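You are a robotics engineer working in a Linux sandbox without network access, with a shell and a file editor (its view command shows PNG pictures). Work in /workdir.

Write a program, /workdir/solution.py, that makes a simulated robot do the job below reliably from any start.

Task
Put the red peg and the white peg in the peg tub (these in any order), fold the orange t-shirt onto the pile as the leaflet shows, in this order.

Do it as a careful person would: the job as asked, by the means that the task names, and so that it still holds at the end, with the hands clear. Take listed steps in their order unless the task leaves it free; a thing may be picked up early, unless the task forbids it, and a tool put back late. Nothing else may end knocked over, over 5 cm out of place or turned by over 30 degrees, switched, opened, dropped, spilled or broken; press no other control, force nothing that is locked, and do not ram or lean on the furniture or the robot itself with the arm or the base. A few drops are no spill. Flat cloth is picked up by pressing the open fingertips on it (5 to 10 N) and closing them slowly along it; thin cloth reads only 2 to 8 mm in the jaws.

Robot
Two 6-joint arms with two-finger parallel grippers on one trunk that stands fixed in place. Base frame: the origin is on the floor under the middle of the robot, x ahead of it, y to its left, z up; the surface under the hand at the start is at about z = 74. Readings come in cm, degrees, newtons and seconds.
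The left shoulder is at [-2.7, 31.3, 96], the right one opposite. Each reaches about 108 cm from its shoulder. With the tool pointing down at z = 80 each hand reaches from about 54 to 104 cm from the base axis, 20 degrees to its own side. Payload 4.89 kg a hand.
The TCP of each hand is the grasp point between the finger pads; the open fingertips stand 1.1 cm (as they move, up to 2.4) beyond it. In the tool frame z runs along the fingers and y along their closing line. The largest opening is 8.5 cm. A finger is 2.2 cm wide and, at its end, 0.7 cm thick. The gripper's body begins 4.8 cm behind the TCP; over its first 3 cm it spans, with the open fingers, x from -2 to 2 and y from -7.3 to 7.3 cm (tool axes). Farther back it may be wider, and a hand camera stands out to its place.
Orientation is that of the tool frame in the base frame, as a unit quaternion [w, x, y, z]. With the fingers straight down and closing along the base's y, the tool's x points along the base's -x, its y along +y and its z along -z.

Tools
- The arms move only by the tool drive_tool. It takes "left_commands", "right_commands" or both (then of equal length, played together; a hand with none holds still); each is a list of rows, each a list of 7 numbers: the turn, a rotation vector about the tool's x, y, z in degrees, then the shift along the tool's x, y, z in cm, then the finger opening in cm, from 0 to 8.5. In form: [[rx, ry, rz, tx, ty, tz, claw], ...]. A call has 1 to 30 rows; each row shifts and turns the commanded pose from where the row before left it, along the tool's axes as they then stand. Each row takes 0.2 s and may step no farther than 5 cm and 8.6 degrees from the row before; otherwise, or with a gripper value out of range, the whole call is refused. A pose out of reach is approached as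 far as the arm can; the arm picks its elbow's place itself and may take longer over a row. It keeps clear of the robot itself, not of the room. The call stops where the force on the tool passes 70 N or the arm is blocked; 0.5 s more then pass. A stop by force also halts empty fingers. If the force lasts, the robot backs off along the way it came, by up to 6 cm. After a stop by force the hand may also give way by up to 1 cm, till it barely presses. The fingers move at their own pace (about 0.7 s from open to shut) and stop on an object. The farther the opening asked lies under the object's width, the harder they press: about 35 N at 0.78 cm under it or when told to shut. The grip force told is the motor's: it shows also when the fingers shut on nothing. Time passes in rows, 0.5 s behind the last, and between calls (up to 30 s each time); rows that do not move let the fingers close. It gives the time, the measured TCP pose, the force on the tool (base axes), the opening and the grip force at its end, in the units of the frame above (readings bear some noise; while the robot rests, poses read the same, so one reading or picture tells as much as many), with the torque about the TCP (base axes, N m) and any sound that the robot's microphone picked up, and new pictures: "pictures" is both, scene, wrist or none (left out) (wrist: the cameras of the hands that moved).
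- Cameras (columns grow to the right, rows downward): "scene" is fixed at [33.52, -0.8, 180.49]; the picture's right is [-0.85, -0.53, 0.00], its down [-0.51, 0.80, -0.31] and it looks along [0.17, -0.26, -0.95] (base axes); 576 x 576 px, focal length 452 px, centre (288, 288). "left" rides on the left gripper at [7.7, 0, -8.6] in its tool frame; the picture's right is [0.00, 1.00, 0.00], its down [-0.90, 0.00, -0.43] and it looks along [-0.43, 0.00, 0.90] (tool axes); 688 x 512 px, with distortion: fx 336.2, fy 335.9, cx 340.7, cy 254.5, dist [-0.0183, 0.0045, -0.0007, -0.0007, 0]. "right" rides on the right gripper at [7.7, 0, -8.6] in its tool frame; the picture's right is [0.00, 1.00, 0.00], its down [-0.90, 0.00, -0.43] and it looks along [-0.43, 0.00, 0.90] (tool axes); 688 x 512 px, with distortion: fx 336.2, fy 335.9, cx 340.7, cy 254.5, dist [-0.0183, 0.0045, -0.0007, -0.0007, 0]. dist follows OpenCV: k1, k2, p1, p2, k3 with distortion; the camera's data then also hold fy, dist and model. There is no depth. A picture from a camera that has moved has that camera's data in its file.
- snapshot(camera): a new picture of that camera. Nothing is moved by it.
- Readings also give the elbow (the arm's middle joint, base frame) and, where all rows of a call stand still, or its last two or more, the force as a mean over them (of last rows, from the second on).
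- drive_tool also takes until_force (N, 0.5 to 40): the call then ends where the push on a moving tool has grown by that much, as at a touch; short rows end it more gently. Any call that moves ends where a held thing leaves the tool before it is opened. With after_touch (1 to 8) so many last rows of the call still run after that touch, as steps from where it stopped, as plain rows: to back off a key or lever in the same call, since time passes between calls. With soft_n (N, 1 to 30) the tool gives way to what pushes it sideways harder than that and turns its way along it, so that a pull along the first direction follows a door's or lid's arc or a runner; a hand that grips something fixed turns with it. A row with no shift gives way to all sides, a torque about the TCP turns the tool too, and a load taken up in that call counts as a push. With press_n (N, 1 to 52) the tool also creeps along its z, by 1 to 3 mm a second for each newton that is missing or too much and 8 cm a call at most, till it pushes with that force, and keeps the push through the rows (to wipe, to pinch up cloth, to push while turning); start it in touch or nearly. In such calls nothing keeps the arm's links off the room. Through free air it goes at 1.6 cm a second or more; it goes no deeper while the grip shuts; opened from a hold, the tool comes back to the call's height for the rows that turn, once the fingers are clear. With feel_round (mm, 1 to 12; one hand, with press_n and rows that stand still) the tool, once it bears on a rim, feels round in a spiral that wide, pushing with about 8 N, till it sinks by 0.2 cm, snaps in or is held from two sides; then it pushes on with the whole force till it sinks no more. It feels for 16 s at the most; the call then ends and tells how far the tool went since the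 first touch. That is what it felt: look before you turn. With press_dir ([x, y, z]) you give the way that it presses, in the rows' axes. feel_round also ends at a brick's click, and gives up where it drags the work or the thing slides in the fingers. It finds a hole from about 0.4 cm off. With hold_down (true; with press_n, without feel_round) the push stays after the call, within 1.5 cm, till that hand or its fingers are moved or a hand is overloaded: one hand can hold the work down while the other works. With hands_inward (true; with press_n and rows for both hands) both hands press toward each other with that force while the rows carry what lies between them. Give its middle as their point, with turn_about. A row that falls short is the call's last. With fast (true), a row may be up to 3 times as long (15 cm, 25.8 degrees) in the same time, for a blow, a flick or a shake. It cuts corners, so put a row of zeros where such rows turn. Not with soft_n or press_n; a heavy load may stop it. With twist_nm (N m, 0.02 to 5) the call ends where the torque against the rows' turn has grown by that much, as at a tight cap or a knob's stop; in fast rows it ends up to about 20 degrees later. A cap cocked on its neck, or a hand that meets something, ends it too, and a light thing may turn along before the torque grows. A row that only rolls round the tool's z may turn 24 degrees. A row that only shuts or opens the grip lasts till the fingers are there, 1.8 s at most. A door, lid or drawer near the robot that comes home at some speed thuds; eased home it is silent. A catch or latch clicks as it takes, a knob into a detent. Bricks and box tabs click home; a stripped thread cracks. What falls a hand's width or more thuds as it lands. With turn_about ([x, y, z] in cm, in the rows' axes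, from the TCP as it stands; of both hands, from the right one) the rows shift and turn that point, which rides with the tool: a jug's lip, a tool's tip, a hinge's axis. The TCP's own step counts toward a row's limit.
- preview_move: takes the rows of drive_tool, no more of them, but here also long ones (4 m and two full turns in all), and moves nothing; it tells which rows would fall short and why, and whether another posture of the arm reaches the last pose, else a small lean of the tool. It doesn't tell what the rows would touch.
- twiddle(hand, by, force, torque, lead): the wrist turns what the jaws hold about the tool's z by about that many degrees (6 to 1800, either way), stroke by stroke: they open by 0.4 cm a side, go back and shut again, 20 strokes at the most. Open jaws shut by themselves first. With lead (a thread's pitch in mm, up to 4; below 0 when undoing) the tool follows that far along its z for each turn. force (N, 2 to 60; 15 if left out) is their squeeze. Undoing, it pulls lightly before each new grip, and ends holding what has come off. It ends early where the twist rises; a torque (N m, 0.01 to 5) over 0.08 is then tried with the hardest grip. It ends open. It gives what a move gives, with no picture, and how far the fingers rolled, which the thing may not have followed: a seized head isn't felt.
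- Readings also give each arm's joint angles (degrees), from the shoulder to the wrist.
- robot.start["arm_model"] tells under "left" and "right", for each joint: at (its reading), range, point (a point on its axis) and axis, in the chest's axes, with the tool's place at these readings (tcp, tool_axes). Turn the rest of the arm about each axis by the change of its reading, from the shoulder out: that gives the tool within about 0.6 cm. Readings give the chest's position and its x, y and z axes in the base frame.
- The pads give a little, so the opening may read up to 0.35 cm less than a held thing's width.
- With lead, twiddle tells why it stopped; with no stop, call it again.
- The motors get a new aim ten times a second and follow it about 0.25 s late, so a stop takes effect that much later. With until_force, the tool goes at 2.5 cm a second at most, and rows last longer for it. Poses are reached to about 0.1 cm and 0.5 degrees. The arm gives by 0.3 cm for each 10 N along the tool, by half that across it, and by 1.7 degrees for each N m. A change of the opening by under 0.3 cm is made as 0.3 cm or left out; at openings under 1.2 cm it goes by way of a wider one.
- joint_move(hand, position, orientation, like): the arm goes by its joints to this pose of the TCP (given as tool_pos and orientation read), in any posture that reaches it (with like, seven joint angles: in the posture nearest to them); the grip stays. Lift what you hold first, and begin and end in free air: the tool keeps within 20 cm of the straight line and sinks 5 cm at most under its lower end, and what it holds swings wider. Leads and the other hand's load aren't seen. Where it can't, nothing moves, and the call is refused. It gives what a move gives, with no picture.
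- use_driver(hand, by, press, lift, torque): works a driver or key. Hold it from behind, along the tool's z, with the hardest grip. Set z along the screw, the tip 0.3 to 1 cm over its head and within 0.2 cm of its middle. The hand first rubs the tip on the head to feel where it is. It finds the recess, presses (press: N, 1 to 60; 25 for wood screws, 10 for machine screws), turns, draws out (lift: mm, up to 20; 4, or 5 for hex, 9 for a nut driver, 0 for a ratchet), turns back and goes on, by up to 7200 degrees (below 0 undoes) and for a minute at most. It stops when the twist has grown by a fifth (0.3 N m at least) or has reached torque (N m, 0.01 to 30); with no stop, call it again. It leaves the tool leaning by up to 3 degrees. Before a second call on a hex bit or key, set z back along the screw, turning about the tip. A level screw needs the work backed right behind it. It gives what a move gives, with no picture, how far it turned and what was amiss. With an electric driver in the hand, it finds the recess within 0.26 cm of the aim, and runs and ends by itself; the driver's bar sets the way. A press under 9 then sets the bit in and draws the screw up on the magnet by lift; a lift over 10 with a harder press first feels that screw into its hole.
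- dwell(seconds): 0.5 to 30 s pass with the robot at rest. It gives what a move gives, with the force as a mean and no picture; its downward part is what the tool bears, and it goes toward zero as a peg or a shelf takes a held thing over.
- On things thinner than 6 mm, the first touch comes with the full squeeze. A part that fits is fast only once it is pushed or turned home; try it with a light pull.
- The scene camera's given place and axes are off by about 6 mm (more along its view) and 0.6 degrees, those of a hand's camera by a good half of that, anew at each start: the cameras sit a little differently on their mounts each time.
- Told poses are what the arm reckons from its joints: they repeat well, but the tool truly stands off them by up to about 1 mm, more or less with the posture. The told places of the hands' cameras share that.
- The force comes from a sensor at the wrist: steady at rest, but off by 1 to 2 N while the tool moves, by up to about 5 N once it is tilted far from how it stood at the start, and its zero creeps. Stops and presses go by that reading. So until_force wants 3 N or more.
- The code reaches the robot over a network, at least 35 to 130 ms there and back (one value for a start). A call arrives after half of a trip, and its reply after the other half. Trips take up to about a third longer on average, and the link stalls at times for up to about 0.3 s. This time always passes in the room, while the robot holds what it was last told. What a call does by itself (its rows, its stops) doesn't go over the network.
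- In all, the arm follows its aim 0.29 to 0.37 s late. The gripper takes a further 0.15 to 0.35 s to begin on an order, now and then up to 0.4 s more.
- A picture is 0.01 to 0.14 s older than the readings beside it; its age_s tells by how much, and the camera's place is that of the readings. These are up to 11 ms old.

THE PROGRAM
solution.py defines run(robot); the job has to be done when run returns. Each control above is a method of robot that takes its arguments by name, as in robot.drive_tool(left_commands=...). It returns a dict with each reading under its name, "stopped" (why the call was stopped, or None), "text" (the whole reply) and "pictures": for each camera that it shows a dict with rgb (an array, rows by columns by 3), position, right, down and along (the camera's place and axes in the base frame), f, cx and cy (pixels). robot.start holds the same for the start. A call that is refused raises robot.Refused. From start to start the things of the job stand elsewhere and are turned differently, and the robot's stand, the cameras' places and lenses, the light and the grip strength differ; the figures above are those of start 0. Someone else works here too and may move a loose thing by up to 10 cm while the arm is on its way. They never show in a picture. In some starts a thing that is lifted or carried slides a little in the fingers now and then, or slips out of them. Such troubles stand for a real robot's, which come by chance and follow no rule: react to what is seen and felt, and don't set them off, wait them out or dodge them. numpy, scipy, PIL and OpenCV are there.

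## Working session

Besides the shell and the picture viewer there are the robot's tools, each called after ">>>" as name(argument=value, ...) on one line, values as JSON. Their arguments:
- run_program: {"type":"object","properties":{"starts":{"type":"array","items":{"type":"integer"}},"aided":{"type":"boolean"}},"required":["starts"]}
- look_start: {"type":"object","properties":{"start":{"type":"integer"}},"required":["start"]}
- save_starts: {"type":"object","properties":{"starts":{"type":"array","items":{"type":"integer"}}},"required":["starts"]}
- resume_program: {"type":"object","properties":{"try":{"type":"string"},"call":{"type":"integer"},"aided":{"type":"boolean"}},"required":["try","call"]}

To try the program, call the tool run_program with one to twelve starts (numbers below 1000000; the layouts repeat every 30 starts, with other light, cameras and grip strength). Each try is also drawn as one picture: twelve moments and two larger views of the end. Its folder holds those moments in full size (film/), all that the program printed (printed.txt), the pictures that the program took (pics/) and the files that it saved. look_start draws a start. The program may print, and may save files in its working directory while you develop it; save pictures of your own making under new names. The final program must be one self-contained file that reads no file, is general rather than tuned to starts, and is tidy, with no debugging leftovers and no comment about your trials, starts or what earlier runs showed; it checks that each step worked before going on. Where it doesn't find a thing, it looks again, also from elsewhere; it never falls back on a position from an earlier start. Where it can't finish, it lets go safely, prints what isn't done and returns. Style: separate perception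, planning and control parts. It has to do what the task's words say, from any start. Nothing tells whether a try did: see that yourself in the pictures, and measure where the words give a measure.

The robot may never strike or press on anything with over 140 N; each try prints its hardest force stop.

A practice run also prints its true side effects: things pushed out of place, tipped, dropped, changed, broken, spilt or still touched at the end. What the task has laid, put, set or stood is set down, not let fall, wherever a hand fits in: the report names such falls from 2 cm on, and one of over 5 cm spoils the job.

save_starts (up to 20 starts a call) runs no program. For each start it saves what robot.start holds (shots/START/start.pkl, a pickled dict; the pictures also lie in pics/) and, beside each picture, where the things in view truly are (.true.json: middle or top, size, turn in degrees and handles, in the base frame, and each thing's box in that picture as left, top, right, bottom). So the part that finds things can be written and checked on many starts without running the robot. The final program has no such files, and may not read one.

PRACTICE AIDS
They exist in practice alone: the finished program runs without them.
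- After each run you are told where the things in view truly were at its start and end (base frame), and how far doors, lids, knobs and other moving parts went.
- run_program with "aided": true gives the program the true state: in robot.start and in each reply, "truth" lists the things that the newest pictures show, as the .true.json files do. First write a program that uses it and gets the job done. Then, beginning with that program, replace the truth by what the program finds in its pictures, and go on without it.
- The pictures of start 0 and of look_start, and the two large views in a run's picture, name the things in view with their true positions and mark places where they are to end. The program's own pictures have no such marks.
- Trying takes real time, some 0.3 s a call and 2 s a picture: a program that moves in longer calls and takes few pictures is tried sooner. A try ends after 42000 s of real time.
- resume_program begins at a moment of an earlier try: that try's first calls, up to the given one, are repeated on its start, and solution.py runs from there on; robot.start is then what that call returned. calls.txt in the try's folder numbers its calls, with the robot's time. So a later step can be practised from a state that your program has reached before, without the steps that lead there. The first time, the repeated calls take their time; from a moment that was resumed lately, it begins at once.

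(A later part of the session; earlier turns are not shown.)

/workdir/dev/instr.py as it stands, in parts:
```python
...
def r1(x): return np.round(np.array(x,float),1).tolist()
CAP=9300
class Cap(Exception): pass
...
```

```bash
cd /workdir; cat src/35_moves.py
```

```text
# ---------------------------------------------------------------- planning: the moves of the job
# Each function yields the ways to do one step. A hold on cloth leaves the point under its inner finger
# between the fingertips, so that is the point which a fold takes to its mirror image.

PEG_CARRY = 7.5
SLEEVE_SPAN, HEM_SPAN = 40.3, 28.0
# The hands' way in a swing, from their farthest place, with heights: a short one, and one with a backswing.
SHORT_SWING = [(-26, 46), (-13, 41), (0, 37), (0, 47), (0, 36), (0, 22), (-3, 10)]
LONG_SWING = [(0, 44), (-12, 41), (-24, 41), (-24, 48), (-12, 41), (0, 36), (0, 45), (0, 33), (0, 19), (-3, 9)]
LEAST_FLAP = 4.0
# Half the distance between the hands that carry the folded shirt, and how far inside its open end they hold it.
CARRY_SIDE, CARRY_INSET = 6.1, 5.6
PACKET_HEIGHT = 1.3
# The folded shirt: a frame in its middle that heads for its open end, the left and the right tip of its collar
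# as seen from the middle of the fold, the height of what it lies on, and whether its print is up.
Packet = namedtuple('Packet', 'frame length tips floor face_up')


def finger_room(hold, points):
    """How near some points come to the open fingertips of a hold."""
    local = np.abs(Frame(hold.point, hold.closing).local(points))
    return float(np.max(np.abs(local - [hold.opening / 2 + 0.45, 0]) - [0.45, FINGER_HALF_WIDTH], axis=1).min())


def peg_moves(peg, floor, others, tub, slot):
    """Takes a peg, with the fingers clear of the other pegs, to one side of the tub (slot: 1 or -1) and lowers it."""
    outline = np.linspace(PEG_OUTLINE, np.roll(PEG_OUTLINE, 1, 0), 8).reshape(-1, 2)
    place = tub.frame.outer([0, 1.5 * slot])
    for station, opening in product((0, 1, -1, 2), (4.2, 3.2)):
        hold = Hold(peg.outer([station, 0]), floor + 0.25, peg.angle + 90, opening, slack=0, hover=7)
        room = min([0.7] + [finger_room(hold, other.outer(outline)) for other in others])
        for hand, skew, tilt in product(HANDS, (0, 25, -25), (0, 14)):
            turn = wrap(tub.frame.angle + skew - peg.angle, 180)
            goal = place + station * towards(peg.angle + turn)
            keys = [Key(point, height, by, wish=(tilt, 0), mode='level', steady=steady) for point, height, by, steady in
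                    ((hold.point, PEG_CARRY, 0, 25), (goal, PEG_CARRY, turn, 25), (goal, 1.2, turn, 30))]
            yield Move({hand: hold}, {'carry': {hand: keys[:2]}, 'lower': {hand: keys[2:]}},
                       Place(Frame(place, 0), 5, TUB_FLOOR),
                       (abs(skew) + tilt) / 4 + 4 * abs(station) + 5 * (4.2 - opening) + 50 * (0.7 - room))


def abreast(line, span, path, turn, **how):
    """Keys for both hands, a span apart across a frame's first axis; path: places along it, with heights."""
    return {hand: [Key(line.outer([along, SIDE[hand] * span / 2]), height, turn, **how) for along, height in path]
            for hand in HANDS}


def shifted(leg, shifts):
    """A planned leg with each hand's spots moved level by that hand's shift."""
    return {hand: spots + [*shifts[hand], 0, 0, 0, 0] for hand, spots in leg.items()}


def inner_point(hold):
    return hold.point - hold.opening / 2 * towards(hold.closing)


def clear_of(things, hold):
    """The hold, moved inward till its outer finger keeps off the things."""
    way = towards(hold.closing)
    for back in np.arange(0, 4, 0.25):
        if all(thing.distance(hold.point + (hold.opening / 2 + 0.7 - back) * way) > 2 for thing in things):
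            break
    return replace(hold, point=hold.point - back * way)


def sleeve_holds(points):
    ends = sleeve_ends(points)
    across = heading(ends[0] - ends[1])
    grips = [end + 2.7 * unit(points[np.linalg.norm(points - end, axis=1) < 4].mean(0) - end) for end in ends]
    return {hand: Hold(grip, 1.0, across + 90, 4.0, slack=90, hover=13) for hand, grip in zip(HANDS, grips)}, across


def sleeve_moves(points, middle):
    """Lifts the heap by the sleeves that stick out of it, spreads them and lays it with the hem nearest."""
    holds, across = sleeve_holds(points)
    turn = wrap(90 - across)
    for end, aside in ((24, 0), (20, 0), (20, 2), (17, 2)):
        line = Frame(np.array([0, middle - aside]), 0)
        lay = abreast(line, SLEEVE_SPAN, [(4, 36), (5.5, 29), (0.75 * end + 1.5, 14.5)], turn)
        for hand, keys in abreast(line, SLEEVE_SPAN - 2 * aside, [(end, 1.5)], turn).items():
            lay[hand] += keys
        legs = {'rise': {hand: [Key(hold.point + 2 * SIDE[hand] * towards(across), 14)] for hand, hold in holds.items()},
                'lift': abreast(line, 30, [(end - 14, 38)], turn),
                'spread': abreast(line, SLEEVE_SPAN, [(end - 14, 38)], turn, steady=30), 'lay': lay}
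        yield Move(holds, legs, Place(line.moved([end - 6, 0]), 26, 0.8), 24 - end + 2 * aside)


def fetch_moves(points, middle):
    """Drags the heap by one sleeve to where both hands reach it well."""
    holds, _ = sleeve_holds(points)
    goal = np.array([13, middle - 3])
    for hand in HANDS:
        hold = holds['right']
        keys = [Key(hold.point, 5), Key(hold.point + goal - points.mean(0), 5),
                Key(hold.point + goal - points.mean(0), 1.5)]
        yield Move({hand: hold}, {'lay': {hand: keys}}, Place(Frame(goal, 0), 20, 0.8))


def hem_moves(points, middle, hem):
    """Lifts the shirt by the corners of its hem, swings it out and draws it back flat, with the hem at a = hem."""
    corners = [extreme(points, (-1, 0.7 * SIDE[hand])) for hand in HANDS]
    edge = Frame(0, heading(corners[0] - corners[1]) - 90)
    holds = {hand: Hold(np.maximum(corner + edge.outer([0.9, -1.4 * SIDE[hand]]), [1.8, -np.inf]), 0.7,
                        edge.angle + 180, 2.2, least=0.17) for hand, corner in zip(HANDS, corners)}
    line, turn = Frame(np.array([0, middle]), 0), -wrap(edge.angle)
    for far, path, penalty in ((25, SHORT_SWING, 0), (23, SHORT_SWING, 5), (20, LONG_SWING, 8), (18, LONG_SWING, 18),
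                               (16, LONG_SWING, 40)):
        ahead = line.moved([far, 0])
        legs = {'rise': {hand: [Key(hold.point + edge.outer([5, 0]), 14)] for hand, hold in holds.items()},
                'lift': abreast(line, HEM_SPAN, [(12, 44)], turn), 'back': abreast(ahead, HEM_SPAN, path[:1], turn),
                'swing': abreast(ahead, HEM_SPAN, path[1:], turn, steady=100, fast=True),
                'lay': abreast(line, HEM_SPAN, [((far - 3 + hem) / 2, 5), (hem + 1, 1.2)], turn)}
        yield Move(holds, legs, Place(line.moved([hem + 20, 0]), 28, 0.4), penalty)


def flap_keys(crease, start, goal, high, end, pull=0.0):
    """Keys that take a held point over a crease, given as a frame on it that heads the way of the fold.
    With a pull, the cloth is first dragged so far the other way, and the crease with it."""
    start, goal = start - [pull, 0], goal - [pull, 0]
    lean = -25 * towards(crease.angle)
    keys = []
    if pull:
        keys += [Key(crease.outer(start + [pull + 1.5, 0]), 5, wish=-lean / 3, steady=2),
                 Key(crease.outer(start + [0.69 * high - 1 - 2.4 * (abs(wrap(crease.angle)) > 45), 0]), 1.25 * high, steady=2)]
    for angle in np.radians([50, 90, 130, 180][bool(pull):]):
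        part = (1 - np.cos(angle)) / 2
        keys.append(Key(crease.outer(start + part * (goal - start)), 0.8 + part * (end - 0.8) + high * np.sin(angle),
                        0, part, -lean * np.cos(angle), steady=2))
    return keys


def wiped(keys, way, lower=0.0):
    """For each hand, the key at which the opened fingers have stroked the end of the cloth flat."""
    ends = {hand: keys[hand][-1] for hand in keys}
    return {hand: [replace(end, point=end.point + way, height=end.height - lower, steady=30)] for hand, end in ends.items()}


def flap_places(shirt, side, half_width):
    """Where a flap that still lies out can be taken: lists of places at the sleeve and at the hem, the best first."""
    tip = extreme(shirt.points[shirt.points[:, 0] > 20], (0, side))[0]
    hem = np.clip(extreme(shirt.points, (-1, 0.7 * side))[0], 0, 4) + 2.2
    stations = {'sleeve': [tip - back for back in (0, 3, 6, 10) if tip - back > 18], 'hem': [hem]}
    places = {part: [np.array([along, side * edge]) for along, edge in zip(alongs, shirt.edge(side, alongs))
                     if edge > half_width + LEAST_FLAP] for part, alongs in stations.items()}
    return {part: group for part, group in places.items() if group}


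def side_moves(shirt, side, half_width, body, things, pull, alone=True):
    """Folds one side and its sleeve in; body is half the width of the flat shirt. A hand alone does one part."""
    groups = flap_places(shirt, side, half_width)
    crease = Frame(shirt.frame.outer([0, side * half_width]), shirt.frame.angle - 90 * side)
    choices = [(list(groups), 0)]
    if len(groups) > 1 and alone:
        choices += [(['sleeve'], 60), (['hem'], 200)]
    for (parts, penalty), order in product(choices, (HANDS, HANDS[::-1])):
        drawn = pull if len(parts) > 1 else 0
        for places in product(*(enumerate(groups[part]) for part in parts)):
            holds, keys = {}, {}
            for hand, part, (_, place) in zip(order, parts, places):
                hold = Hold(shirt.frame.outer(place - [0, 0.8 * side]), 0.7, crease.angle + 180, 3.4, tilt=5)
                holds[hand] = clear_of(things, hold)
                start = crease.local(inner_point(holds[hand]))
                flat = start if part == 'sleeve' else crease.local(shirt.frame.outer([2.2, side * (body - 2.5)]))
                over = 0.8 if len(parts) == 1 else 1.0 if part == 'sleeve' and side < 0 else -0.4
                goal = flat * [-1, 1] + [over, 0]
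                keys[hand] = flap_keys(crease, start, goal, max(6 if drawn else 2.5, -0.62 * start[0]),
                                       2.0 if part == 'sleeve' else 1.6, drawn)
            yield Move(holds, {'lay': keys, 'wipe': wiped(keys, 3 * towards(crease.angle))},
                       Place(shirt.middle.moved(-drawn * towards(crease.angle)), 27, 0.5),
                       penalty + 12 * sum(rank for rank, _ in places), mark=crease)


def hem_hold(shirt, side):
    """A hold at a corner of the folded hem. The outer finger stands on the table, if there is room for it."""
    corner, closing = shirt.frame.outer(shirt.corner(side) - [0, 2.0 * side]), shirt.frame.angle + 180
    if corner[0] < 1.6:
        return Hold(np.maximum(corner + [0.8, 0], [0.3, -np.inf]), 1.0, closing, 3.4, 30, 5, True, least=0.2)
    return Hold(np.maximum(corner + [1.1, 0], [2.8, -np.inf]), 1.0, closing, 3.8, 30, 13, True, force=9, least=0.2)


def hem_up_moves(shirt, goal):
    """Folds the hem up to just short of the collar and draws the fold to a = goal."""
    length = shirt.length / 2 + V.get('short', 1.6)
    crease = Frame(shirt.frame.outer([shirt.length - length, 0]), shirt.frame.angle)
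    wanted, way = max(0.0, crease.origin[0] - goal), towards(crease.angle)
    holds = {hand: hem_hold(shirt, SIDE[hand]) for hand in HANDS}
    starts = {hand: crease.local(inner_point(hold)) for hand, hold in holds.items()}
    for pull in (wanted, 0.85 * wanted, 0.7 * wanted, 0):
        keys = {hand: flap_keys(crease, start, start * [-1, 1] - [0.1, 0], 9 + 0.35 * min(pull, 18), 2.0, pull)
                for hand, start in starts.items()}
        yield Move(holds, {'hoist': {hand: keys[hand][:-2] for hand in HANDS},
                           'lay': {hand: keys[hand][-2:] for hand in HANDS}, 'wipe': wiped(keys, 3.5 * way, 0.5)},
                   Place(crease.moved((length / 2 - pull) * way), 18, 1.2), 2 * (wanted - pull),
                   mark=crease.moved((length - pull) * way))


def carry_keys(start, end, hang, floors, station, twist, flip):
    """Keys for a hand that holds so far from the fold, at a station across it; start and end are frames on the fold."""
    def key(frame, along, across, height, lean, turn, flipped):
        return Key(frame.outer([along, across]), height, turn, flip * flipped, -lean * towards(frame.angle), steady=6)

    top, over, count = max(*floors, 1.0) + hang + 3, start.outer([0.45 * hang, 0]), int(abs(twist) / 20) + 1
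    keys = [key(start, along, station, height, lean, 0, flipped) for along, height, lean, flipped in
            ((hang, floors[0] + 3, 10, 0), (0.6 * hang, floors[0] + 0.8 * hang, 0, 0.3), (0.45 * hang, top, 0, 0.5))]
    for part in np.arange(1, count + 1) / count:
        middle = Frame(over + part * (end.origin - over), start.angle + part * twist)
        keys.append(key(middle, 0, station, top, 0, part * twist, 0.5))
    return keys + [key(end, along, -station if flip else station, floors[1] + height, lean, twist, flipped)
                   for along, height, lean, flipped in
                   ((0.3, hang + 0.3, 0, 0.5), (3.7, hang - 1.7, 0, 0.5), (0.55 * hang, 0.62 * hang, 8, 0.6),
                    (0.85 * hang, 0.3 * hang + 0.7, 15, 0.8), (hang, 1.7, 20, 1))]


def carry_moves(packet, goal):
    """Lifts the folded shirt by its open end, turns it as it hangs and lays it as the goal lies:
    onward, or else back over its fold, which turns it over."""
    flip, hang = packet.face_up != goal.face_up, packet.tips[:, 0].min() - CARRY_INSET
    start = Frame(packet.frame.outer([-packet.length / 2, 0]), packet.frame.angle)
    end = Frame(goal.frame.outer([-packet.length / 2 + (-0.8 if flip else 1.0), 0]), goal.frame.angle)
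    least = wrap(end.angle - start.angle + 180 * flip)
    twists = [least] + [least - 360 * np.sign(least)] * int(abs(least) > 140)
    styles = ((16, 0, 0), (12, 0, 15), (12, 30, 30), (8, 30, 50)) if packet.floor == 0 else ((6, 0, 0), (6, 30, 20))
    for (tilt, slack, penalty), tips, twist in product(styles, (packet.tips, packet.tips[::-1]), twists):
        holds, keys = {}, {}
        for hand, (tip, station) in zip(HANDS, tips):
            opening = min(8.4, tip + 1.1 - hang)
            height = packet.floor + 0.3 + (opening / 2 + 0.7) * np.sin(np.radians(tilt))
            holds[hand] = Hold(start.outer([hang + opening / 2, station]), height, start.angle, opening, slack, tilt, True,
                               force=12, least=0.3, sweeps=True)
            keys[hand] = carry_keys(start, end, hang, (packet.floor, goal.floor), station, twist, flip)
        legs = {name: {hand: keys[hand][part] for hand in HANDS}
                for name, part in (('carry', np.s_[:-5]), ('touch', np.s_[-6:-2]), ('lay', np.s_[-2:]))}
        yield Move(holds, dict(legs, wipe=wiped(keys, 5.5 * towards(end.angle), -0.3)),
                   Place(goal.frame, 18, goal.floor + PACKET_HEIGHT), penalty, mark=end)


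def levelled(legs, fold, floor, offset):
    """The legs that lay the folded shirt, for one whose fold hangs so far to the left of its frame:
    the hand on that side holds nearer to the fold than was meant, the other farther from it."""
    changed = {name: {} for name in ('touch', 'lay', 'wipe')}
    for name, hand in product(changed, HANDS):
        hang, station = fold.local(legs['lay'][hand][-1, :2])
        spots = legs[name][hand].copy()
        spots[:, :3] -= station * offset / hang ** 2 * (spots[:, :3] - [*fold.outer([0, station]), floor])
        changed[name][hand] = spots
    return changed


def halfway_places(packet, arms, things):
    """Frames on the table for the folded shirt, turned about a quarter to either side, the easiest to reach first."""
    half = np.array([packet.length / 2, 10])
    rim = np.array([(x, y) for x in (-1, 0, 1, 1.45) for y in (-1, 0, 1)]) * half
    found = []
    for angle in arms['left'].ahead + np.array([75, 90, 105, -75, -90, -105]):
        options = []
        for middle in product(np.arange(12., 31, 2), np.arange(10., 41, 2)):
            frame = Frame(np.array(middle), angle)
            points = frame.outer(rim)
            if points[:, 0].min() > 2 and all(thing.distance(points).min() > 3 for thing in things):
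                reach = np.array([arm.distance(point) for arm in arms.values() for point in points[[0, 2, 6, 8]]])
                effort = np.sum(np.maximum(0, reach - 80) ** 2) + np.sum(np.maximum(0, 52 - reach) ** 2)
                options.append((effort + 0.05 * np.sum((frame.origin - packet.frame.origin) ** 2), frame))
        found += sorted(options, key=lambda option: option[0])[:1]
    return [frame for _, frame in sorted(found, key=lambda option: option[0])]


def edge_misfit(packet, pile):
    """How far an edge of the packet lies off that of the pile at most."""
    points = pile.frame.local(packet.frame.outer(packet.points))
    return float(np.abs([points.min(0) + pile.half, points.max(0) - pile.half]).max())


def faults(packet, pile):
    """In what the packet on the pile isn't neat."""
    points = pile.frame.local(packet.frame.outer(packet.points))
    low, high = points.min(0), points.max(0)
    checks = {'its size is not that of the pile': np.abs(high - low - 2 * pile.half).max() > 2.5,
              'its edges are off those of the pile': edge_misfit(packet, pile) > 2.5,
              'it is not square': len(points) * PIXEL ** 2 < 0.8 * np.prod(high - low)}
    return [fault for fault, found in checks.items() if found]
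```

```bash
cd /workdir; cat src/20_perception.py
```

```text
# ---------------------------------------------------------------- perception: maps and masks

PIXEL = 0.2
FINGER_ROW = 298
# Ranges of hue, and the least saturation and brightness.
Colour = namedtuple('Colour', 'low high saturation brightness')
ORANGE, YELLOW = Colour(10, 43, 0.40, 0.12), Colour(39, 70, 0.42, 0.2)
BLUE, RED = Colour(204, 232, 0.30, 0.08), Colour(-22, 9, 0.42, 0.15)


def disc(radius):
    size = 2 * int(round(radius / PIXEL)) + 1
    return cv2.getStructuringElement(cv2.MORPH_ELLIPSE, (size, size))


def morph(mask, how, radius):
    return cv2.morphologyEx(mask.astype(np.uint8), how, disc(radius)) > 0


def filled(mask):
    outlines = cv2.findContours(mask.astype(np.uint8), cv2.RETR_EXTERNAL, cv2.CHAIN_APPROX_NONE)[0]
    return cv2.drawContours(np.zeros(mask.shape, np.uint8), outlines, -1, 1, -1) > 0


def area(mask):
    return np.count_nonzero(mask) * PIXEL ** 2


def hull(points):
    return cv2.convexHull(np.float32(points))[:, 0].astype(float)


class TopView:
    """A picture redrawn as a map of the level plane at some height over the table."""

    def __init__(self, picture, centre, half, height):
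        steps = np.arange(half, -half, -PIXEL)
        self.grid = np.stack(np.meshgrid(centre[0] + steps, centre[1] + steps, indexing='ij'), -1)
        rays = np.dstack([self.grid, np.full(self.grid.shape[:2], height)]) - picture['position']
        depth = np.maximum(rays @ picture['along'], 1e-3)
        x, y = rays @ picture['right'] / depth, rays @ picture['down'] / depth
        k1, k2, p1, p2, k3 = picture.get('dist', (0,) * 5)
        r2 = np.minimum(x * x + y * y, 4)
        gain = 1 + r2 * (k1 + r2 * (k2 + r2 * k3))
        column = picture['cx'] + picture['f'] * (x * gain + 2 * p1 * x * y + p2 * (r2 + 2 * x * x))
        row = picture['cy'] + picture.get('fy', picture['f']) * (y * gain + p1 * (r2 + 2 * y * y) + 2 * p2 * x * y)
        rows, columns = picture['rgb'].shape[:2]
        self.seen = ((r2 < 4) & (column >= 0) & (column <= columns - 1) & (row >= 0)
                     & (row <= (FINGER_ROW if picture['on_hand'] else rows - 1)))
        rgb = cv2.remap(picture['rgb'], np.float32(column), np.float32(row), cv2.INTER_LINEAR,
                        borderMode=cv2.BORDER_REPLICATE)
        self.rgb = cv2.GaussianBlur(np.float32(rgb) / 255, (0, 0), 0.7)
        self.hue, self.saturation, self.brightness = cv2.split(cv2.cvtColor(self.rgb, cv2.COLOR_RGB2HSV))

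    def shows(self, colour):
        return (self.seen & ((self.hue - colour.low) % 360 < colour.high - colour.low)
                & (self.saturation > colour.saturation) & (self.brightness > colour.brightness))

    def shirt_colour(self):
        """The shirt's orange in this picture: the brighter that is, the nearer it comes to the tub's yellow."""
        mask = self.patch(ORANGE, 120)
        hue = 0 if mask is None else np.median(self.hue[mask & self.shows(ORANGE)])
        return ORANGE._replace(high=max(36, hue + 8))

    def white_marks(self):
        """From 0 to 1: how much paler each point is than what lies round it."""
        pale = np.uint8(255 * self.rgb.min(-1))
        ground = cv2.medianBlur(pale, len(disc(3.2)))
        return np.clip((np.float32(pale) - ground) / (0.2 * np.percentile(pale[self.seen], 98) + 1), 0, 1)

    def patch(self, colour, least):
        """The mask of a patch of a colour with its holes filled: a large one near the middle of the map.
        None if there is none of at least so many square cm."""
        mask = filled(morph(morph(self.shows(colour), cv2.MORPH_CLOSE, 0.4), cv2.MORPH_OPEN, 0.4))
        _, labels, stats, middles = cv2.connectedComponentsWithStats(mask.astype(np.uint8))
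        areas = stats[1:, cv2.CC_STAT_AREA] * PIXEL ** 2
        off = np.linalg.norm(middles[1:] - len(mask) / 2, axis=1) / len(mask)
        merit = np.where(areas >= least, np.minimum(areas, 4 * least) / (1 + (4 * off) ** 2), 0)
        return labels == 1 + merit.argmax() if merit.any() else None

    def whole(self, mask):
        """Whether a thing lies all within what the picture shows."""
        unseen = ~self.seen
        unseen[[0, -1]] = unseen[:, [0, -1]] = True
        return not (morph(mask, cv2.MORPH_DILATE, 0.4) & unseen).any()

    def match(self, evidence, outline, angles, reach):
        """The frame, within reach of the map's middle, in which an outline best holds the evidence
        and has none round about it; and how well it does so, from 0 to 1."""
        size = int((np.linalg.norm(outline, axis=1).max() + 1.2) / PIXEL)
        seen = np.float32(self.seen)
        evidence = np.float32(evidence) * seen
        allowed = np.linalg.norm(self.grid - self.grid.mean((0, 1)), axis=-1) < reach
        best = (None, -1.0)
        for angle in angles:
            corners = (size - Frame(0, angle).outer(outline) / PIXEL)[:, ::-1]
            inside = cv2.fillPoly(np.zeros((2 * size + 1,) * 2, np.uint8), [np.int32(corners * 16)], 1, shift=4)
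            round_about = morph(inside, cv2.MORPH_DILATE, 1.0) & ~morph(inside, cv2.MORPH_DILATE, 0.2)
            means = []
            for zone in np.float32([inside, round_about]):
                total, shown = (cv2.filter2D(image, -1, zone / zone.sum(), borderType=cv2.BORDER_CONSTANT)[allowed]
                                for image in (evidence, seen))
                means.append(total / np.maximum(shown, max(0.1, 0.6 * shown.max())))
            score = means[0] - means[1]
            if score.max() > best[1]:
                best = (Frame(self.grid[allowed][score.argmax()], float(angle)), float(score.max()))
        return best


# ---------------------------------------------------------------- perception: the things

PILE_HEIGHT, TUB_HEIGHT, TUB_FLOOR, PEG_HEIGHT = 4.2, 5.0, 0.4, 1.6
PEG_OUTLINE = np.array([(4.2, 0.3), (3.2, 0.65), (0, 0.75), (-4.2, 1.0), (-4.2, 0.65), (-0.8, 0.2), (-0.8, -0.2),
                        (-4.2, -0.65), (-4.2, -1.0), (0, -0.75), (3.2, -0.65), (4.2, -0.3)])


def find_layout(picture):
    """From the scene camera: the middles of the pile and of the heap, and a frame on the table's edge."""
    view = TopView(picture, (50, -10), 75, 3.0)
    masks = [view.patch(colour, 120) for colour in (BLUE, view.shirt_colour())]
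    if any(mask is None for mask in masks):
        return None
    pile, heap = (view.grid[mask].mean(0) for mask in masks)
    frame = table_frame(picture, pile, round(heading(heap - pile)) - 90, 25, (9, 24))
    return frame and (pile, heap, frame)


def table_frame(picture, pile, angle, spread, distances):
    """A frame on the table's near edge, at one of some distances in front of the pile:
    the sharpest straight step from the grey floor or the dark front to the top."""
    view = TopView(picture, Frame(pile, angle).outer([0, 15]), 48, 0.0)
    red, green, blue = cv2.split(view.rgb)
    greenness = (green - (red + blue) / 2) / (red + green + blue + 0.05)
    bare = view.seen & (np.abs(Frame(pile, angle).local(view.grid) - [15, 20]) < [16, 12]).all(-1)
    if not bare.any():
        return None
    likeness = np.clip(np.minimum(1 + (greenness - np.median(greenness[bare])) / 0.025,
                                  (green / np.median(green[bare]) - 0.5) / 0.25), 0, 1)
    likeness[~view.seen] = np.nan
    inward = np.arange(-distances[1] - 1, 1 - distances[0], PIXEL)
    band = np.stack(np.meshgrid(inward, np.arange(-18, 50, 0.5), indexing='ij'), -1)
    best = (0.35, None)
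    for trial in angle + np.arange(-spread, spread + 0.1, 0.5):
        cells = np.float32(view.grid[0, 0] - Frame(pile, trial).outer(band)) / PIXEL
        strip = cv2.remap(likeness, cells[..., 1], cells[..., 0], cv2.INTER_NEAREST, borderValue=np.nan)
        steps = convolve1d(strip, np.repeat([1, -1], 5) / 5, axis=0, mode='constant', cval=np.nan)
        score = np.nansum(steps, 1) / np.maximum(np.isfinite(steps).sum(1), 50)
        if score.max() > best[0]:
            best = (score.max(), Frame(Frame(pile, trial).outer([inward[score.argmax()] + PIXEL / 2, 10]), trial))
    return best[1]


def upright_box(points, angle, height):
    """The box round some points whose sides follow their outline, headed within 45 degrees of angle."""
    outline = hull(points)
    edges = np.roll(outline, -1, 0) - outline
    lengths, headings = np.linalg.norm(edges, axis=1), np.array([heading(edge) for edge in edges])
    angle += wrap(cv2.minAreaRect(np.float32(points))[2] - angle, 90)
    for _ in range(3):
        off = wrap(headings - angle, 90)
        angle += np.average(off, weights=lengths * (np.abs(off) < 8) + 1e-6)
    low, high = np.percentile(Frame(0, angle).local(points), [0.1, 99.9], axis=0)
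    return Box(Frame(Frame(0, angle).outer((low + high) / 2), angle), (high - low) / 2 + PIXEL / 2, height)


def find_box(picture, near, colour, least, height):
    view = TopView(picture, near, 28, height)
    mask = view.patch(colour, least)
    return upright_box(view.grid[mask], 0.0, height) if mask is not None and view.whole(mask) else None


def find_pile(picture, near):
    """The pile's box, with its rounded edges, which lie in shade."""
    pile = find_box(picture, near, BLUE, 150, PILE_HEIGHT)
    return pile and replace(pile, half=pile.half + [0.8, 0.55])


def find_tub(picture, near):
    """The tub's box, headed along its length."""
    tub = find_box(picture, near, YELLOW, 80, TUB_HEIGHT)
    if tub and tub.half[1] > tub.half[0]:
        return Box(Frame(tub.frame.origin, tub.frame.angle + 90), tub.half[::-1], tub.height)
    return tub


def tub_shift(picture, tub):
    """How far the tub stands from where it was, by a picture that shows a part of it."""
    view = TopView(picture, tub.frame.origin, 22, tub.height)
    mask = view.patch(YELLOW, 25)
    if mask is None:
        return None
    frame, score = view.match(mask, tub.frame.local(tub.corners), tub.frame.angle + np.arange(-45, 46, 5), 12)
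    return frame.origin - tub.frame.origin if score > 0.6 else None


def find_peg(picture, colour, near, reach, floor, angles=range(0, 360, 8)):
    """The frame of a peg that lies on a level floor, within reach of a point."""
    view = TopView(picture, near, reach + 6, floor + 0.8 * PEG_HEIGHT)
    if not view.seen.any():
        return None
    evidence = view.shows(RED) if colour == 'red' else view.white_marks() * (view.saturation < 0.4)
    frame, _ = view.match(evidence, PEG_OUTLINE, angles, reach)
    frame, score = view.match(evidence, PEG_OUTLINE, frame.angle + np.arange(-6, 7, 2), reach)
    return frame if score > 0.45 else None


def peg_in_tub(picture, colour, tub):
    view = TopView(picture, tub.frame.origin, 12, TUB_FLOOR + PEG_HEIGHT)
    white = view.seen & (view.saturation < 0.38) & (view.brightness > 0.25)
    inside = morph(filled(morph(view.shows(YELLOW), cv2.MORPH_CLOSE, 1.4)), cv2.MORPH_ERODE, 0.6)
    return area((view.shows(RED) if colour == 'red' else white) & inside) > 3.5


# ---------------------------------------------------------------- perception: the shirt

def find_shirt(picture, near, height):
    """The points that the shirt covers, if it is all in view."""
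    view = TopView(picture, near, 38, height)
    mask = view.patch(view.shirt_colour(), 150)
    return view.grid[mask] if mask is not None and view.whole(mask) else None


def shows_print(view, mask):
    pale = morph(mask, cv2.MORPH_ERODE, 1.6) & (view.saturation < 0.3)
    return area(morph(pale, cv2.MORPH_OPEN, 0.6)) > 15


def find_print(picture, near):
    """Whether the print shows on the spread shirt; None if the shirt doesn't."""
    view = TopView(picture, near, 38, 0.4)
    mask = view.patch(view.shirt_colour(), 150)
    return None if mask is None else shows_print(view, mask)


def find_packet(picture, near, height):
    """The points that the folded shirt covers, and whether its print shows."""
    view = TopView(picture, near, 38, height)
    mask = view.patch(view.shirt_colour(), 150)
    if mask is None or not view.whole(mask):
        return None
    mask = cv2.fillConvexPoly(np.zeros(mask.shape, np.uint8), cv2.convexHull(cv2.findNonZero(np.uint8(mask))), 1) > 0
    return view.grid[mask], shows_print(view, mask)


def common(points, others):
    return points[np.isin(points @ [1, 1j], others @ [1, 1j])]


def extreme(points, direction):
    """The middle of the few points that lie farthest in a direction."""
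    along = points @ unit(direction)
    return points[along > along.max() - 0.25].mean(0)


def extents(points, axis, stations):
    """The least and the greatest other coordinate of the points at each station along an axis."""
    rows = [points[np.abs(points[:, axis] - station) < 0.3, 1 - axis] for station in stations]
    return np.array([(row.min(), row.max()) if len(row) else (np.nan, np.nan) for row in rows]).T


def straight_line(x, y):
    """The slope and offset of the line that most of the points follow."""
    x, y = x[np.isfinite(y)], y[np.isfinite(y)]
    if len(x) < 8:
        raise Trouble('the shirt has no straight side')
    line = np.polyfit(x, y, 1)
    for scale in (1.0, 0.5, 0.3, 0.3):
        line = np.polyfit(x, y, 1, w=1 / (1 + ((y - np.polyval(line, x)) / scale) ** 2))
    return line


def is_heap(points):
    return np.ptp(points[:, 1]) < 35 and len(points) * PIXEL ** 2 < 1000


def sleeve_ends(points):
    """The two ends of a heap's longest diameter, the left one first."""
    outline = hull(points)
    gaps = cdist(outline, outline)
    return sorted(outline[list(np.unravel_index(gaps.argmax(), gaps.shape))], key=lambda p: -p[1])


class Outline:
    """The shirt seen from above, in a frame that runs from the middle of its near end along its middle line.
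    Its sides are straight for so far from that end. With a guide, only one side is: the one that follows
    this line (slope, offset) in the frame."""

    def __init__(self, points, angle, straight, guide=None):
        self.frame = Frame(points.mean(0), angle)
        for _ in range(4):
            local = self.frame.local(points)
            near = np.percentile(local[:, 0], 2) - 0.5
            stations = np.arange(near + 3, min(near + straight, local[:, 0].max() - 4), 0.5)
            right, left = extents(local, 0, stations)
            if guide is None:
                middle = (left + right) / 2
            else:
                middle = (left if guide[1] > 0 else right) - np.polyval(guide, stations - near)
            slope, offset = straight_line(stations, middle)
            self.frame = Frame(self.frame.outer([near, offset + slope * near]),
                               self.frame.angle + np.degrees(np.arctan(slope)))
        self.width = float(np.nanmedian(left - right))
        near_end = extents(self.frame.local(points), 1, np.arange(-7, 7.1, 0.5))[0]
        self.frame.origin = self.frame.outer([np.nanmedian(near_end), 0])
        self.points = self.frame.local(points)
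        self.length = float(self.points[:, 0].max())

    @property
    def middle(self):
        return Frame(self.frame.outer([self.length / 2, 0]), self.frame.angle)

    def head_for_neck(self):
        """Turns the frame towards the neck, which lies between the middle line and the middle of the collar's tips."""
        stations = np.arange(-9, 9.1, 0.25)
        far = np.nan_to_num(extents(self.points, 1, stations)[1], nan=self.length - 4)
        middles, halves = np.meshgrid(np.arange(-2.5, 2.6, 0.1), np.arange(3.9, 4.9, 0.3))
        peaks = 0
        for side in (1, -1):
            inside, tip, outside = (np.interp(middles + side * (halves + step), stations, far) for step in (-2, 0, 1.6))
            peaks = peaks + tip - (inside + np.maximum(outside, tip - 1.6)) / 2
        neck = 0.55 * np.average(middles, weights=np.exp(6 * (peaks - peaks.max()))) - 0.2
        turn = heading([self.length, neck])
        self.frame, self.points = Frame(self.frame.origin, self.frame.angle + turn), Frame(0, turn).local(self.points)
        return self

    def corner(self, side):
        """A corner of the near end: where its line meets that of the side."""
        edge = side * np.nanmedian(self.edge(side, np.arange(1.5, 4.6, 0.5)))
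        return np.array([np.nanmedian(extents(self.points, 1, edge - side * np.arange(1, 3.1, 0.5))[0]), edge])

    def edge(self, side, stations):
        """How far a side lies from the middle line at some distances from the near end."""
        return side * extents(self.points, 0, stations)[int(side > 0)]

    def side_line(self, side):
        stations = np.arange(3, 22.5, 0.5)
        return straight_line(stations, side * self.edge(side, stations))

    def collar_tips(self, side):
        """Two points of the far end, so far to the left and to the right of the collar's middle."""
        across = self.points[:, 1]
        tips = [extreme(self.points[np.abs(across - station) < 2.2], (1, 0)) for station in (side, -side)]
        middle = np.clip((tips[0][1] + tips[1][1]) / 2, -1.2, 1.2)
        return np.array([[tips[0][0], middle + side], [tips[1][0], middle - side]])

    def lies_open(self, slack):
        """Whether the body is spread with both shoulders out and its sides straight, whatever the sleeves do."""
        shoulders = extents(self.points, 1, np.array([-0.3, -0.2, 0.2, 0.3]) * self.width)[1]
        sides = extents(self.points, 0, np.arange(2, 0.6 * self.width))
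        return bool(self.length > 1.3 * self.width - slack and shoulders.min() > 1.22 * self.width - 2 * slack
                    and np.abs(np.abs(sides) - self.width / 2).max() < 1.3 + slack)


def left_behind(picture, sweep, floor):
    """How many square cm of the shirt lie where a finger has swept. The frame is at the pinch and heads outward."""
    view = TopView(dict(picture, on_hand=False), sweep.origin, 9, floor + 0.1)
    swept = (np.abs(sweep.local(view.grid) - [4.8, 0]) < [2.4, 3.0]).all(-1)
    return area(morph(view.shows(ORANGE), cv2.MORPH_OPEN, 0.2) & swept)


def side_edges(view, mask, frame, stations):
    """Where the cloth ends to the right and to the left of a frame's first axis, about some stations along it;
    nan where that is hidden or out of the picture."""
    local = frame.local(view.grid)
    bare = view.seen & ~mask & (view.brightness > 0.25 * np.median(view.brightness[mask]))
    found = ([], [])
    for station in stations:
        row = np.abs(local[..., 0] - station) < 0.75 * PIXEL
        cloth, beside = local[row & mask, 1], local[row & bare, 1]
        for side, edges in zip((-1, 1), found) if len(cloth) > 20 else ():
            edge = (side * cloth).max()
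            if np.count_nonzero(np.abs(side * beside - edge - 0.6) < 0.6) > 3:
                edges.append(side * edge)
    return np.array([np.median(edges) if len(edges) > 2 else np.nan for edges in found])


def close_view(picture, centre, height):
    """A map from a hand that holds the shirt, and the shirt's mask in it; None if it shows too little of the shirt."""
    view = TopView(dict(picture, on_hand=False), centre, 20, height)
    mask = morph(morph(view.shows(view.shirt_colour()), cv2.MORPH_CLOSE, 0.4), cv2.MORPH_OPEN, 0.4)
    return (view, mask) if area(mask) > 40 else None


def strip_width(picture, line):
    """How wide the shirt is about the origin of a frame that runs along it; nan if the picture doesn't show that."""
    found = close_view(picture, line.origin, 0.9)
    return np.ptp(side_edges(*found, line, np.arange(-6, 6.1, 0.5))) if found else np.nan


def fold_offset(pictures, fold, height, width):
    """How far to the left of a frame the fold of the hanging shirt has touched down; nan if no picture shows that."""
    edges = [(np.nan, np.nan)]
    for view, mask in filter(None, (close_view(picture, fold.origin, height) for picture in pictures)):
        local = fold.local(view.grid)
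        mask &= (np.abs(local - [1, 0]) < [7, 16]).all(-1)
        if area(mask) > 20:
            near = np.percentile(local[mask, 0], 3)
            edges.append(side_edges(view, mask, fold, near + np.arange(1, 3.1, 0.4)))
    middles = [np.mean(edge[np.isfinite(edge)]) + side * width / 2
               for side, edge in zip((1, -1), np.transpose(edges)) if np.isfinite(edge).any()]
    return np.mean(middles) if middles and np.ptp(middles) < 3.5 else np.nan


def collar_shift(pictures, collar):
    """How far the collar end of the shirt lies from a frame on its tips, by pictures taken while the hem is held up.
    None if they don't show it."""
    views = [TopView(dict(picture, on_hand=False), collar.outer([-4, 0]), 20, 0.6) for picture in pictures]
    shown = [view.shows(view.shirt_colour()) for view in views]
    local = collar.local(views[0].grid)
    mask = morph(np.any(shown, 0), cv2.MORPH_OPEN, 0.4) & (np.abs(local + [3, 0]) < [9, 17]).all(-1)
    if area(mask) < 80:
        return None
    points = local[mask]
    right, left = extents(points, 0, points[:, 0].max() - np.arange(5, 8.1, 0.5))
    middle = np.nanmedian(left + right) / 2
    tips = [points[side * (points[:, 1] - middle) > 2, 0].max(initial=-np.inf) for side in (1, -1)]
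    shift = np.array([np.mean(tips), middle])
    return shift @ collar.axes if abs(tips[0] - tips[1]) < 3.5 and np.abs(shift).max() < 5 else None
```

```bash
cd /workdir; cat src/40_control.py; cat dev/lib.py; cat dev/carry.py; cat /tmp/t2.py /tmp/t3.py
```

```text
# ---------------------------------------------------------------- control: the hands


class Hands:
    """Drives the arms through spots and takes pictures, in the work frame."""

    def __init__(self, robot):
        self.robot = robot
        self.reading = robot.start
        self.frame = Frame(np.zeros(2), 0.0)
        self.yaw = dict.fromkeys(HANDS, 0.0)
        self.opening = {hand: min(8.5, robot.start[hand + '_width']) for hand in HANDS}

    def set_frame(self, frame):
        self.yaw = {hand: yaw + self.frame.angle - frame.angle for hand, yaw in self.yaw.items()}
        self.frame = frame

    def pose(self, hand):
        w, x, y, z = self.reading[hand + '_orientation']
        turn = Rotation.from_euler('z', -self.frame.angle, degrees=True) * Rotation.from_quat([x, y, z, w])
        return self.frame.place(self.reading[hand + '_tool_pos']), turn.as_matrix()

    def spots(self, hands=HANDS):
        return {hand: spot_of(*self.pose(hand), self.yaw[hand]) for hand in hands}

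    def width(self, hand):
        return self.reading[hand + '_width']

    def steps(self, tracks, step, turn):
        """The tracks cut into steps that fit a row, the same number for each hand."""
        last, cut = self.spots(tracks), {hand: [] for hand in tracks}
        for goals in zip(*tracks.values()):
            for count in range(1, 200):
                lines = [np.linspace(last[hand], goal, count + 1) for hand, goal in zip(tracks, goals)]
                if all(np.linalg.norm(np.diff(p, axis=0), axis=1).max() <= step
                       and Rotation.from_matrix(t[:-1].transpose(0, 2, 1) @ t[1:]).magnitude().max() <= np.radians(turn)
                       for p, t in map(tool_poses, lines)):
                    break
            for hand, line in zip(tracks, lines):
                cut[hand] += list(line[1:])
                last[hand] = line[-1]
        return cut

    def rows(self, hand, spots, opening):
        position, turn = self.pose(hand)
        rows = []
        for p, t in zip(*tool_poses(np.array(spots))):
            spin = Rotation.from_matrix(turn.T @ t).as_rotvec(degrees=True)
            rows.append([*map(float, spin), *map(float, turn.T @ (p - position)), float(opening)])
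            position, turn = p, t
        return rows

    def can_follow(self, legs):
        """Whether the robot's own preview finds the legs in reach."""
        tracks = {hand: [spot] for hand, spot in self.spots().items()}
        for leg in legs.values():
            count = len(next(iter(leg.values())))
            for hand, track in tracks.items():
                track += list(leg[hand]) if hand in leg else track[-1:] * count
        chosen = np.unique(np.linspace(len(tracks['left']) - 1, 1, 30).round().astype(int))
        rows = {hand + '_commands': self.rows(hand, np.array(track)[chosen], self.opening[hand])
                for hand, track in tracks.items()}
        try:
            text = self.robot.preview_move(**rows)['text']
        except self.robot.Refused:
            return True
        shortfalls = re.findall(r'short by ([\d.]+) cm and ([\d.]+) degrees', text)
        return all(float(cm) < 0.8 and float(degrees) < 4 for cm, degrees in shortfalls)

    def drive(self, rows, **how):
        try:
            self.reading = self.robot.drive_tool(**{hand + '_commands': rows[hand] for hand in rows}, **how)
        except self.robot.Refused as refusal:
            raise Trouble(f'a move was refused: {refusal}') from None
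        for hand in rows:
            self.opening[hand] = rows[hand][-1][6]
        return self.reading['stopped']

    def follow(self, tracks, opening=None, step=4.9, rest=0, **how):
        """Goes through the spots. Tells whether it ended on a touch that was asked for."""
        cut = self.steps(tracks, *((14.9, 25.5) if how.get('fast') else (step, 8.5)))
        rows = {}
        for hand, spots in cut.items():
            spots += spots[-1:] * rest
            rows[hand] = self.rows(hand, spots, (opening or {}).get(hand, self.opening[hand]))
        count = len(next(iter(rows.values())))
        for first in range(0, count, 30):
            stopped = self.drive({hand: rows[hand][first:first + 30] for hand in rows}, **how)
            for hand, spots in cut.items():
                near = spots[(first + min(count, first + 30)) // 2 if stopped else min(count, first + 30) - 1]
                self.yaw[hand] = spot_of(*self.pose(hand), near[3])[3]
            if stopped and 'until_force' in how and 'as much as was asked' in stopped:
                return True
            if stopped:
                raise Trouble(f'a move was stopped: {stopped}')
        for hand, spot in self.spots(cut).items():
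            if np.linalg.norm((spot - cut[hand][-1])[:3]) > 2.0:
                raise Trouble(f'the {hand} hand fell short')
        return False

    def grip(self, openings):
        """Rows that only move the fingers; openings: hand: one opening for each row."""
        if self.drive({hand: [[0.0] * 6 + [float(w)] for w in openings[hand]] for hand in openings}):
            raise Trouble(f'the grip was stopped: {self.reading["stopped"]}')

    def pinch(self, holds, harder):
        """Presses the open fingertips on the cloth and closes them slowly along it; the tool follows a little later."""
        widest = max(hold.opening for hold in holds.values())
        still, count = int(3 + 0.9 * widest), max(4, int(widest / 0.75))
        shut = np.clip((np.arange(still + count + 2) + 1 - still) / count, 0, 1)
        shares = np.diff(np.interp(np.arange(len(shut) + 1) - 1.75, np.arange(len(shut)), shut))
        rows = {}
        for hand, hold in holds.items():
            turn = self.pose(hand)[1]
            closing = towards(hold.closing + wrap(heading(turn[:, 1]) - hold.closing, 180))
            sink = np.sin(np.radians(hold.tilt)) + 0.06 * hold.sweeps
            way = -turn.T @ np.append(hold.scoop * closing, sink) * hold.opening / 2
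            rows[hand] = [[0.0] * 3 + list(map(float, way * share)) + [float(hold.opening * (1 - part))]
                          for share, part in zip(shares, shut)]
        if self.drive(rows, press_n=max(hold.force for hold in holds.values()) + harder):
            raise Trouble(f'the pinch was stopped: {self.reading["stopped"]}')

    def let_go(self, hands, opening, rise):
        self.grip({hand: [opening] * 2 for hand in hands})
        self.follow({hand: [spot + [0, 0, rise, 0, 0, 0]] for hand, spot in self.spots(hands).items()})

    def retrace(self, legs):
        """Goes back to where the legs begin, from the spot of theirs that is nearest."""
        tracks = {hand: np.concatenate([leg[hand] for leg in legs]) for hand in legs[0]}
        off = sum(np.linalg.norm(tracks[hand][:, :3] - spot[:3], axis=1) for hand, spot in self.spots(tracks).items())
        self.follow({hand: track[max(0, off.argmin() - 1)::-1] for hand, track in tracks.items()}, step=3.5)

    def picture(self, camera):
        """A new picture, with its camera's place and axes in the work frame."""
        picture = dict(self.robot.snapshot(camera=camera)['pictures'][camera])
        picture.update({axis: self.frame.direction(picture[axis]) for axis in ('right', 'down', 'along')},
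                       position=self.frame.place(picture['position']), on_hand=camera in HANDS)
        return picture
import sys,pickle,glob,os,numpy as np,cv2
sys.path.insert(0,'/workdir/dev')
src=''.join(open(f).read() for f in sorted(glob.glob('/workdir/src/[1-3]*.py')))
V={}
exec(compile(src,'src','exec'))
def load(f): return pickle.load(open(f,'rb'))
def pk(run,start,pat): return sorted(glob.glob(f'/workdir/runs/{run:03d}_start{start}/p???_{pat}.pkl'))
def top(f,centre=None,half=30,h=.4,px=8,truth=True):
    "ortho picture, a up, b left"
    p=load(f); T=p.get('truth',{}).get('orange t-shirt')
    if centre is None: centre=(23,25)
    global PIXEL; old=PIXEL; PIXEL=1/px
    v=TopView(dict(p,on_hand=False),centre,half,h); PIXEL=old
    im=np.uint8(np.clip(v.rgb*v.seen[...,None],0,1)*255).copy()
    P=lambda q:(int((centre[1]+half-q[1])*px),int((centre[0]+half-q[0])*px))
    for k in range(-100,150,10):
        x,y=P((k,k)); cv2.line(im,(x,0),(x,5),(255,255,255)); cv2.line(im,(0,y),(5,y),(255,255,255))
        cv2.putText(im,str(k),(6,y+4),0,.3,(255,255,255)); cv2.putText(im,str(k),(x-6,14),0,.3,(255,255,255))
    if T and truth:
        for c,col in zip(T['own_corners']+[T['neck']],[(255,0,255),(0,0,255),(0,160,0),(0,255,255),(255,255,255)]): cv2.circle(im,P(c),2,col,-1)
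    return im
def label(im,t):
    im=im.copy(); cv2.putText(im,t,(3,im.shape[0]-5),0,.45,(0,0,0),3); cv2.putText(im,t,(3,im.shape[0]-5),0,.45,(255,255,0),1); return im
def sheet(ims,cols,out='/tmp/s.png',size=None):
    if size: ims=[cv2.resize(i,size,interpolation=cv2.INTER_AREA) for i in ims]
    H,W=max(i.shape[0] for i in ims),max(i.shape[1] for i in ims); rows=-(-len(ims)//cols); S=np.zeros((rows*H,cols*W,3),np.uint8)
    for k,i in enumerate(ims): S[k//cols*H:k//cols*H+i.shape[0],k%cols*W:k%cols*W+i.shape[1]]=i
    cv2.imwrite(out,S[...,::-1])
def name(f): return f.split('_start')[1].split('/')[0]+' '+os.path.basename(f)[1:-4]
def starts(run): return sorted(int(d.split('start')[1]) for d in glob.glob(f'/workdir/runs/{run:03d}_start*'))
def stage(run,pat,cols=4,S=None,**k): sheet([label(top(f,**k),name(f)) for s in S or starts(run) for f in pk(run,s,pat)],cols)
def raw(files,cols=4,size=(430,320),crop=None):
    ims=[]
    for f in files:
        im=load(f)['rgb']
        if crop: im=im[crop[1]:crop[3],crop[0]:crop[2]]
        ims.append(label(cv2.resize(im,size,interpolation=cv2.INTER_AREA),name(f)))
    sheet(ims,cols)
def story(run,S,pats=('s1_*','s2_*','s3_*','s4_*','spin_*','s5_*'),px=3,cols=None,half=33,centre=(21,15),out='/tmp/s.png'):
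    "one row per start: every overview picture in which the shirt has changed"
    rows=[]
    for s in S:
        fs=sorted(f for p in pats for f in pk(run,s,p)); row=[]; last=None
        for f in fs:
            p=load(f); T=p['truth'].get('orange t-shirt')
            if T is None: continue
            key=np.round(np.array(T['own_corners']),0)
            if last is not None and np.abs(key-last).max()<1.5: row.pop()
            last=key; row.append(label(top(f,centre=centre,half=half,px=px,h=.5 if T['centre'][2]<3 else 5),name(f).replace('_left','').replace('_right','')))
        rows.append(row)
    n=cols or max(map(len,rows)); ims=[]
    for r in rows: ims+=r+[np.zeros_like(rows[0][0])]*(-len(r)%n)
    sheet(ims,n,out)
from lib import *
import time
LL=pickle.load(open('/workdir/dev/layouts.pkl','rb'))
LEAFLET = Box(Frame(np.array([70., 25.]), 0), np.array([15., 32.]), 27)
def r1(x): return np.round(np.array(x,float),1).tolist()
def world(i):
    l=LL[i]; T=l['T']; F=Frame(l['u']*l['a0']+l['v']*l['b0'],l['th'])
    arms={h:Arm(h,F) for h in HANDS}
    pile=Box(Frame(F.local(T['pile']['centre'][:2]),wrap(T['pile']['yaw']+90-l['th'],180)),np.array([11.45,9.45]),4.2)
    tub=Box(Frame(F.local(T['peg tub']['centre'][:2]),T['peg tub']['yaw']-l['th']),np.array([7,5.5]),5) if 'peg tub' in T else Box(Frame(np.array([42,-4.]),-95),np.array([7,5.5]),5)
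    return arms,pile,tub
def why(R,move):
    legs=R.refined(move)
    for hand,hold in move.holds.items():
        keys=[hold.key(hold.hover,.5),hold.key(0,30)]+[k for l in legs.values() for k in l[hand]]
        for q in (90,-90):
            b=R.arms[hand].bearing(hold.point); y=b+wrap(hold.closing+q-b)
            print('        why',hand,r1(hold.point),round(y),'turn',round(keys[-1].turn),[len(R.options(hand,k,y+k.turn).spots) for k in keys])
from lib import *
import re
ims=[]; D=[]
for s in starts(16):
    log=open(f'/workdir/runs/016_start{s}/log.txt').read()
    for m in re.finditer(r'picture (\d+) (s[56]) left\n(?:   truth.*\n)?   picture (\d+) s[56] right\n(?:   truth.*\n)?FOLD (\[.*?\]) (\S+) offset (\S+)',log):
        F=Frame(np.array(eval(m.group(4))),float(m.group(5))); floor=4.2*(F.origin[1]<0)
        fs=[f'/workdir/runs/016_start{s}/p{int(m.group(k)):03d}_{m.group(2)}_{h}.pkl' for k,h in ((1,'left'),(3,'right'))]
        D.append((s,fs,F.origin,F.angle,floor))
        for f in fs:
            p=load(f); p=dict(p,on_hand=False,position=np.append(F.local(p['position'][:2]),p['position'][2]),**{k:F.direction(p[k]) for k in ('right','down','along')})
            v=TopView(p,(5,0),17,floor+1); im=cv2.resize(np.uint8(v.rgb*v.seen[...,None]*255),None,fx=1.5,fy=1.5)
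            P=lambda q:(int((17-q[1])*7.5),int((22-q[0])*7.5))
            cv2.line(im,P((0,9.45)),P((0,-9.45)),(0,255,0),1); 
            for y in (9.45,-9.45): cv2.line(im,P((0,y)),P((3,y)),(0,255,0),1)
            cv2.circle(im,P(p['position']),3,(255,0,255),-1)
            ims.append(label(im,name(f)+' '+m.group(6)))
pickle.dump(D,open('/tmp/fold.pkl','wb'))
sheet(ims,8)
from lib import *
D=pickle.load(open('/tmp/fold.pkl','rb')); ims=[]
def ortho(f,F,h,c=(11,0),half=19):
    p=load(f); T=p['truth'].get('orange t-shirt'); p=dict(p,on_hand=False,position=np.append(F.local(p['position'][:2]),p['position'][2]),**{k:F.direction(p[k]) for k in ('right','down','along')})
    v=TopView(p,c,half,h); im=cv2.resize(np.uint8(v.rgb*v.seen[...,None]*255),None,fx=1.7,fy=1.7)
    P=lambda q:(int((c[1]+half-q[1])*8.5),int((c[0]+half-q[0])*8.5))
    cv2.rectangle(im,P((0.8,9.45)),P((23.5,-9.45)),(0,255,0),1)
    return label(im,name(f)+(f" z{T['top_z']}" if T else ''))
seen=set()
for s,fs,o,a,floor in D[::-1]:
    if (s,floor) in seen: continue
    seen.add((s,floor)); n=int(os.path.basename(fs[1])[1:4]); F=Frame(o,a)
    nxt=[f for f in pk(16,s,'s5*') if n<int(os.path.basename(f)[1:4])<=n+3]
    if len(nxt)==3: ims=[ortho(f,F,floor+1.3) for f in nxt]+ims
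sheet(ims,6)
```

```bash
cd /workdir; sed -i 's/^CAP=9300$/CAP=30000/' dev/instr.py; dev/py /tmp/t2.py; cp /tmp/s.png /tmp/a.png; dev/py /tmp/t3.py; cp /tmp/s.png /tmp/b.png
```

```text
(no output)
```

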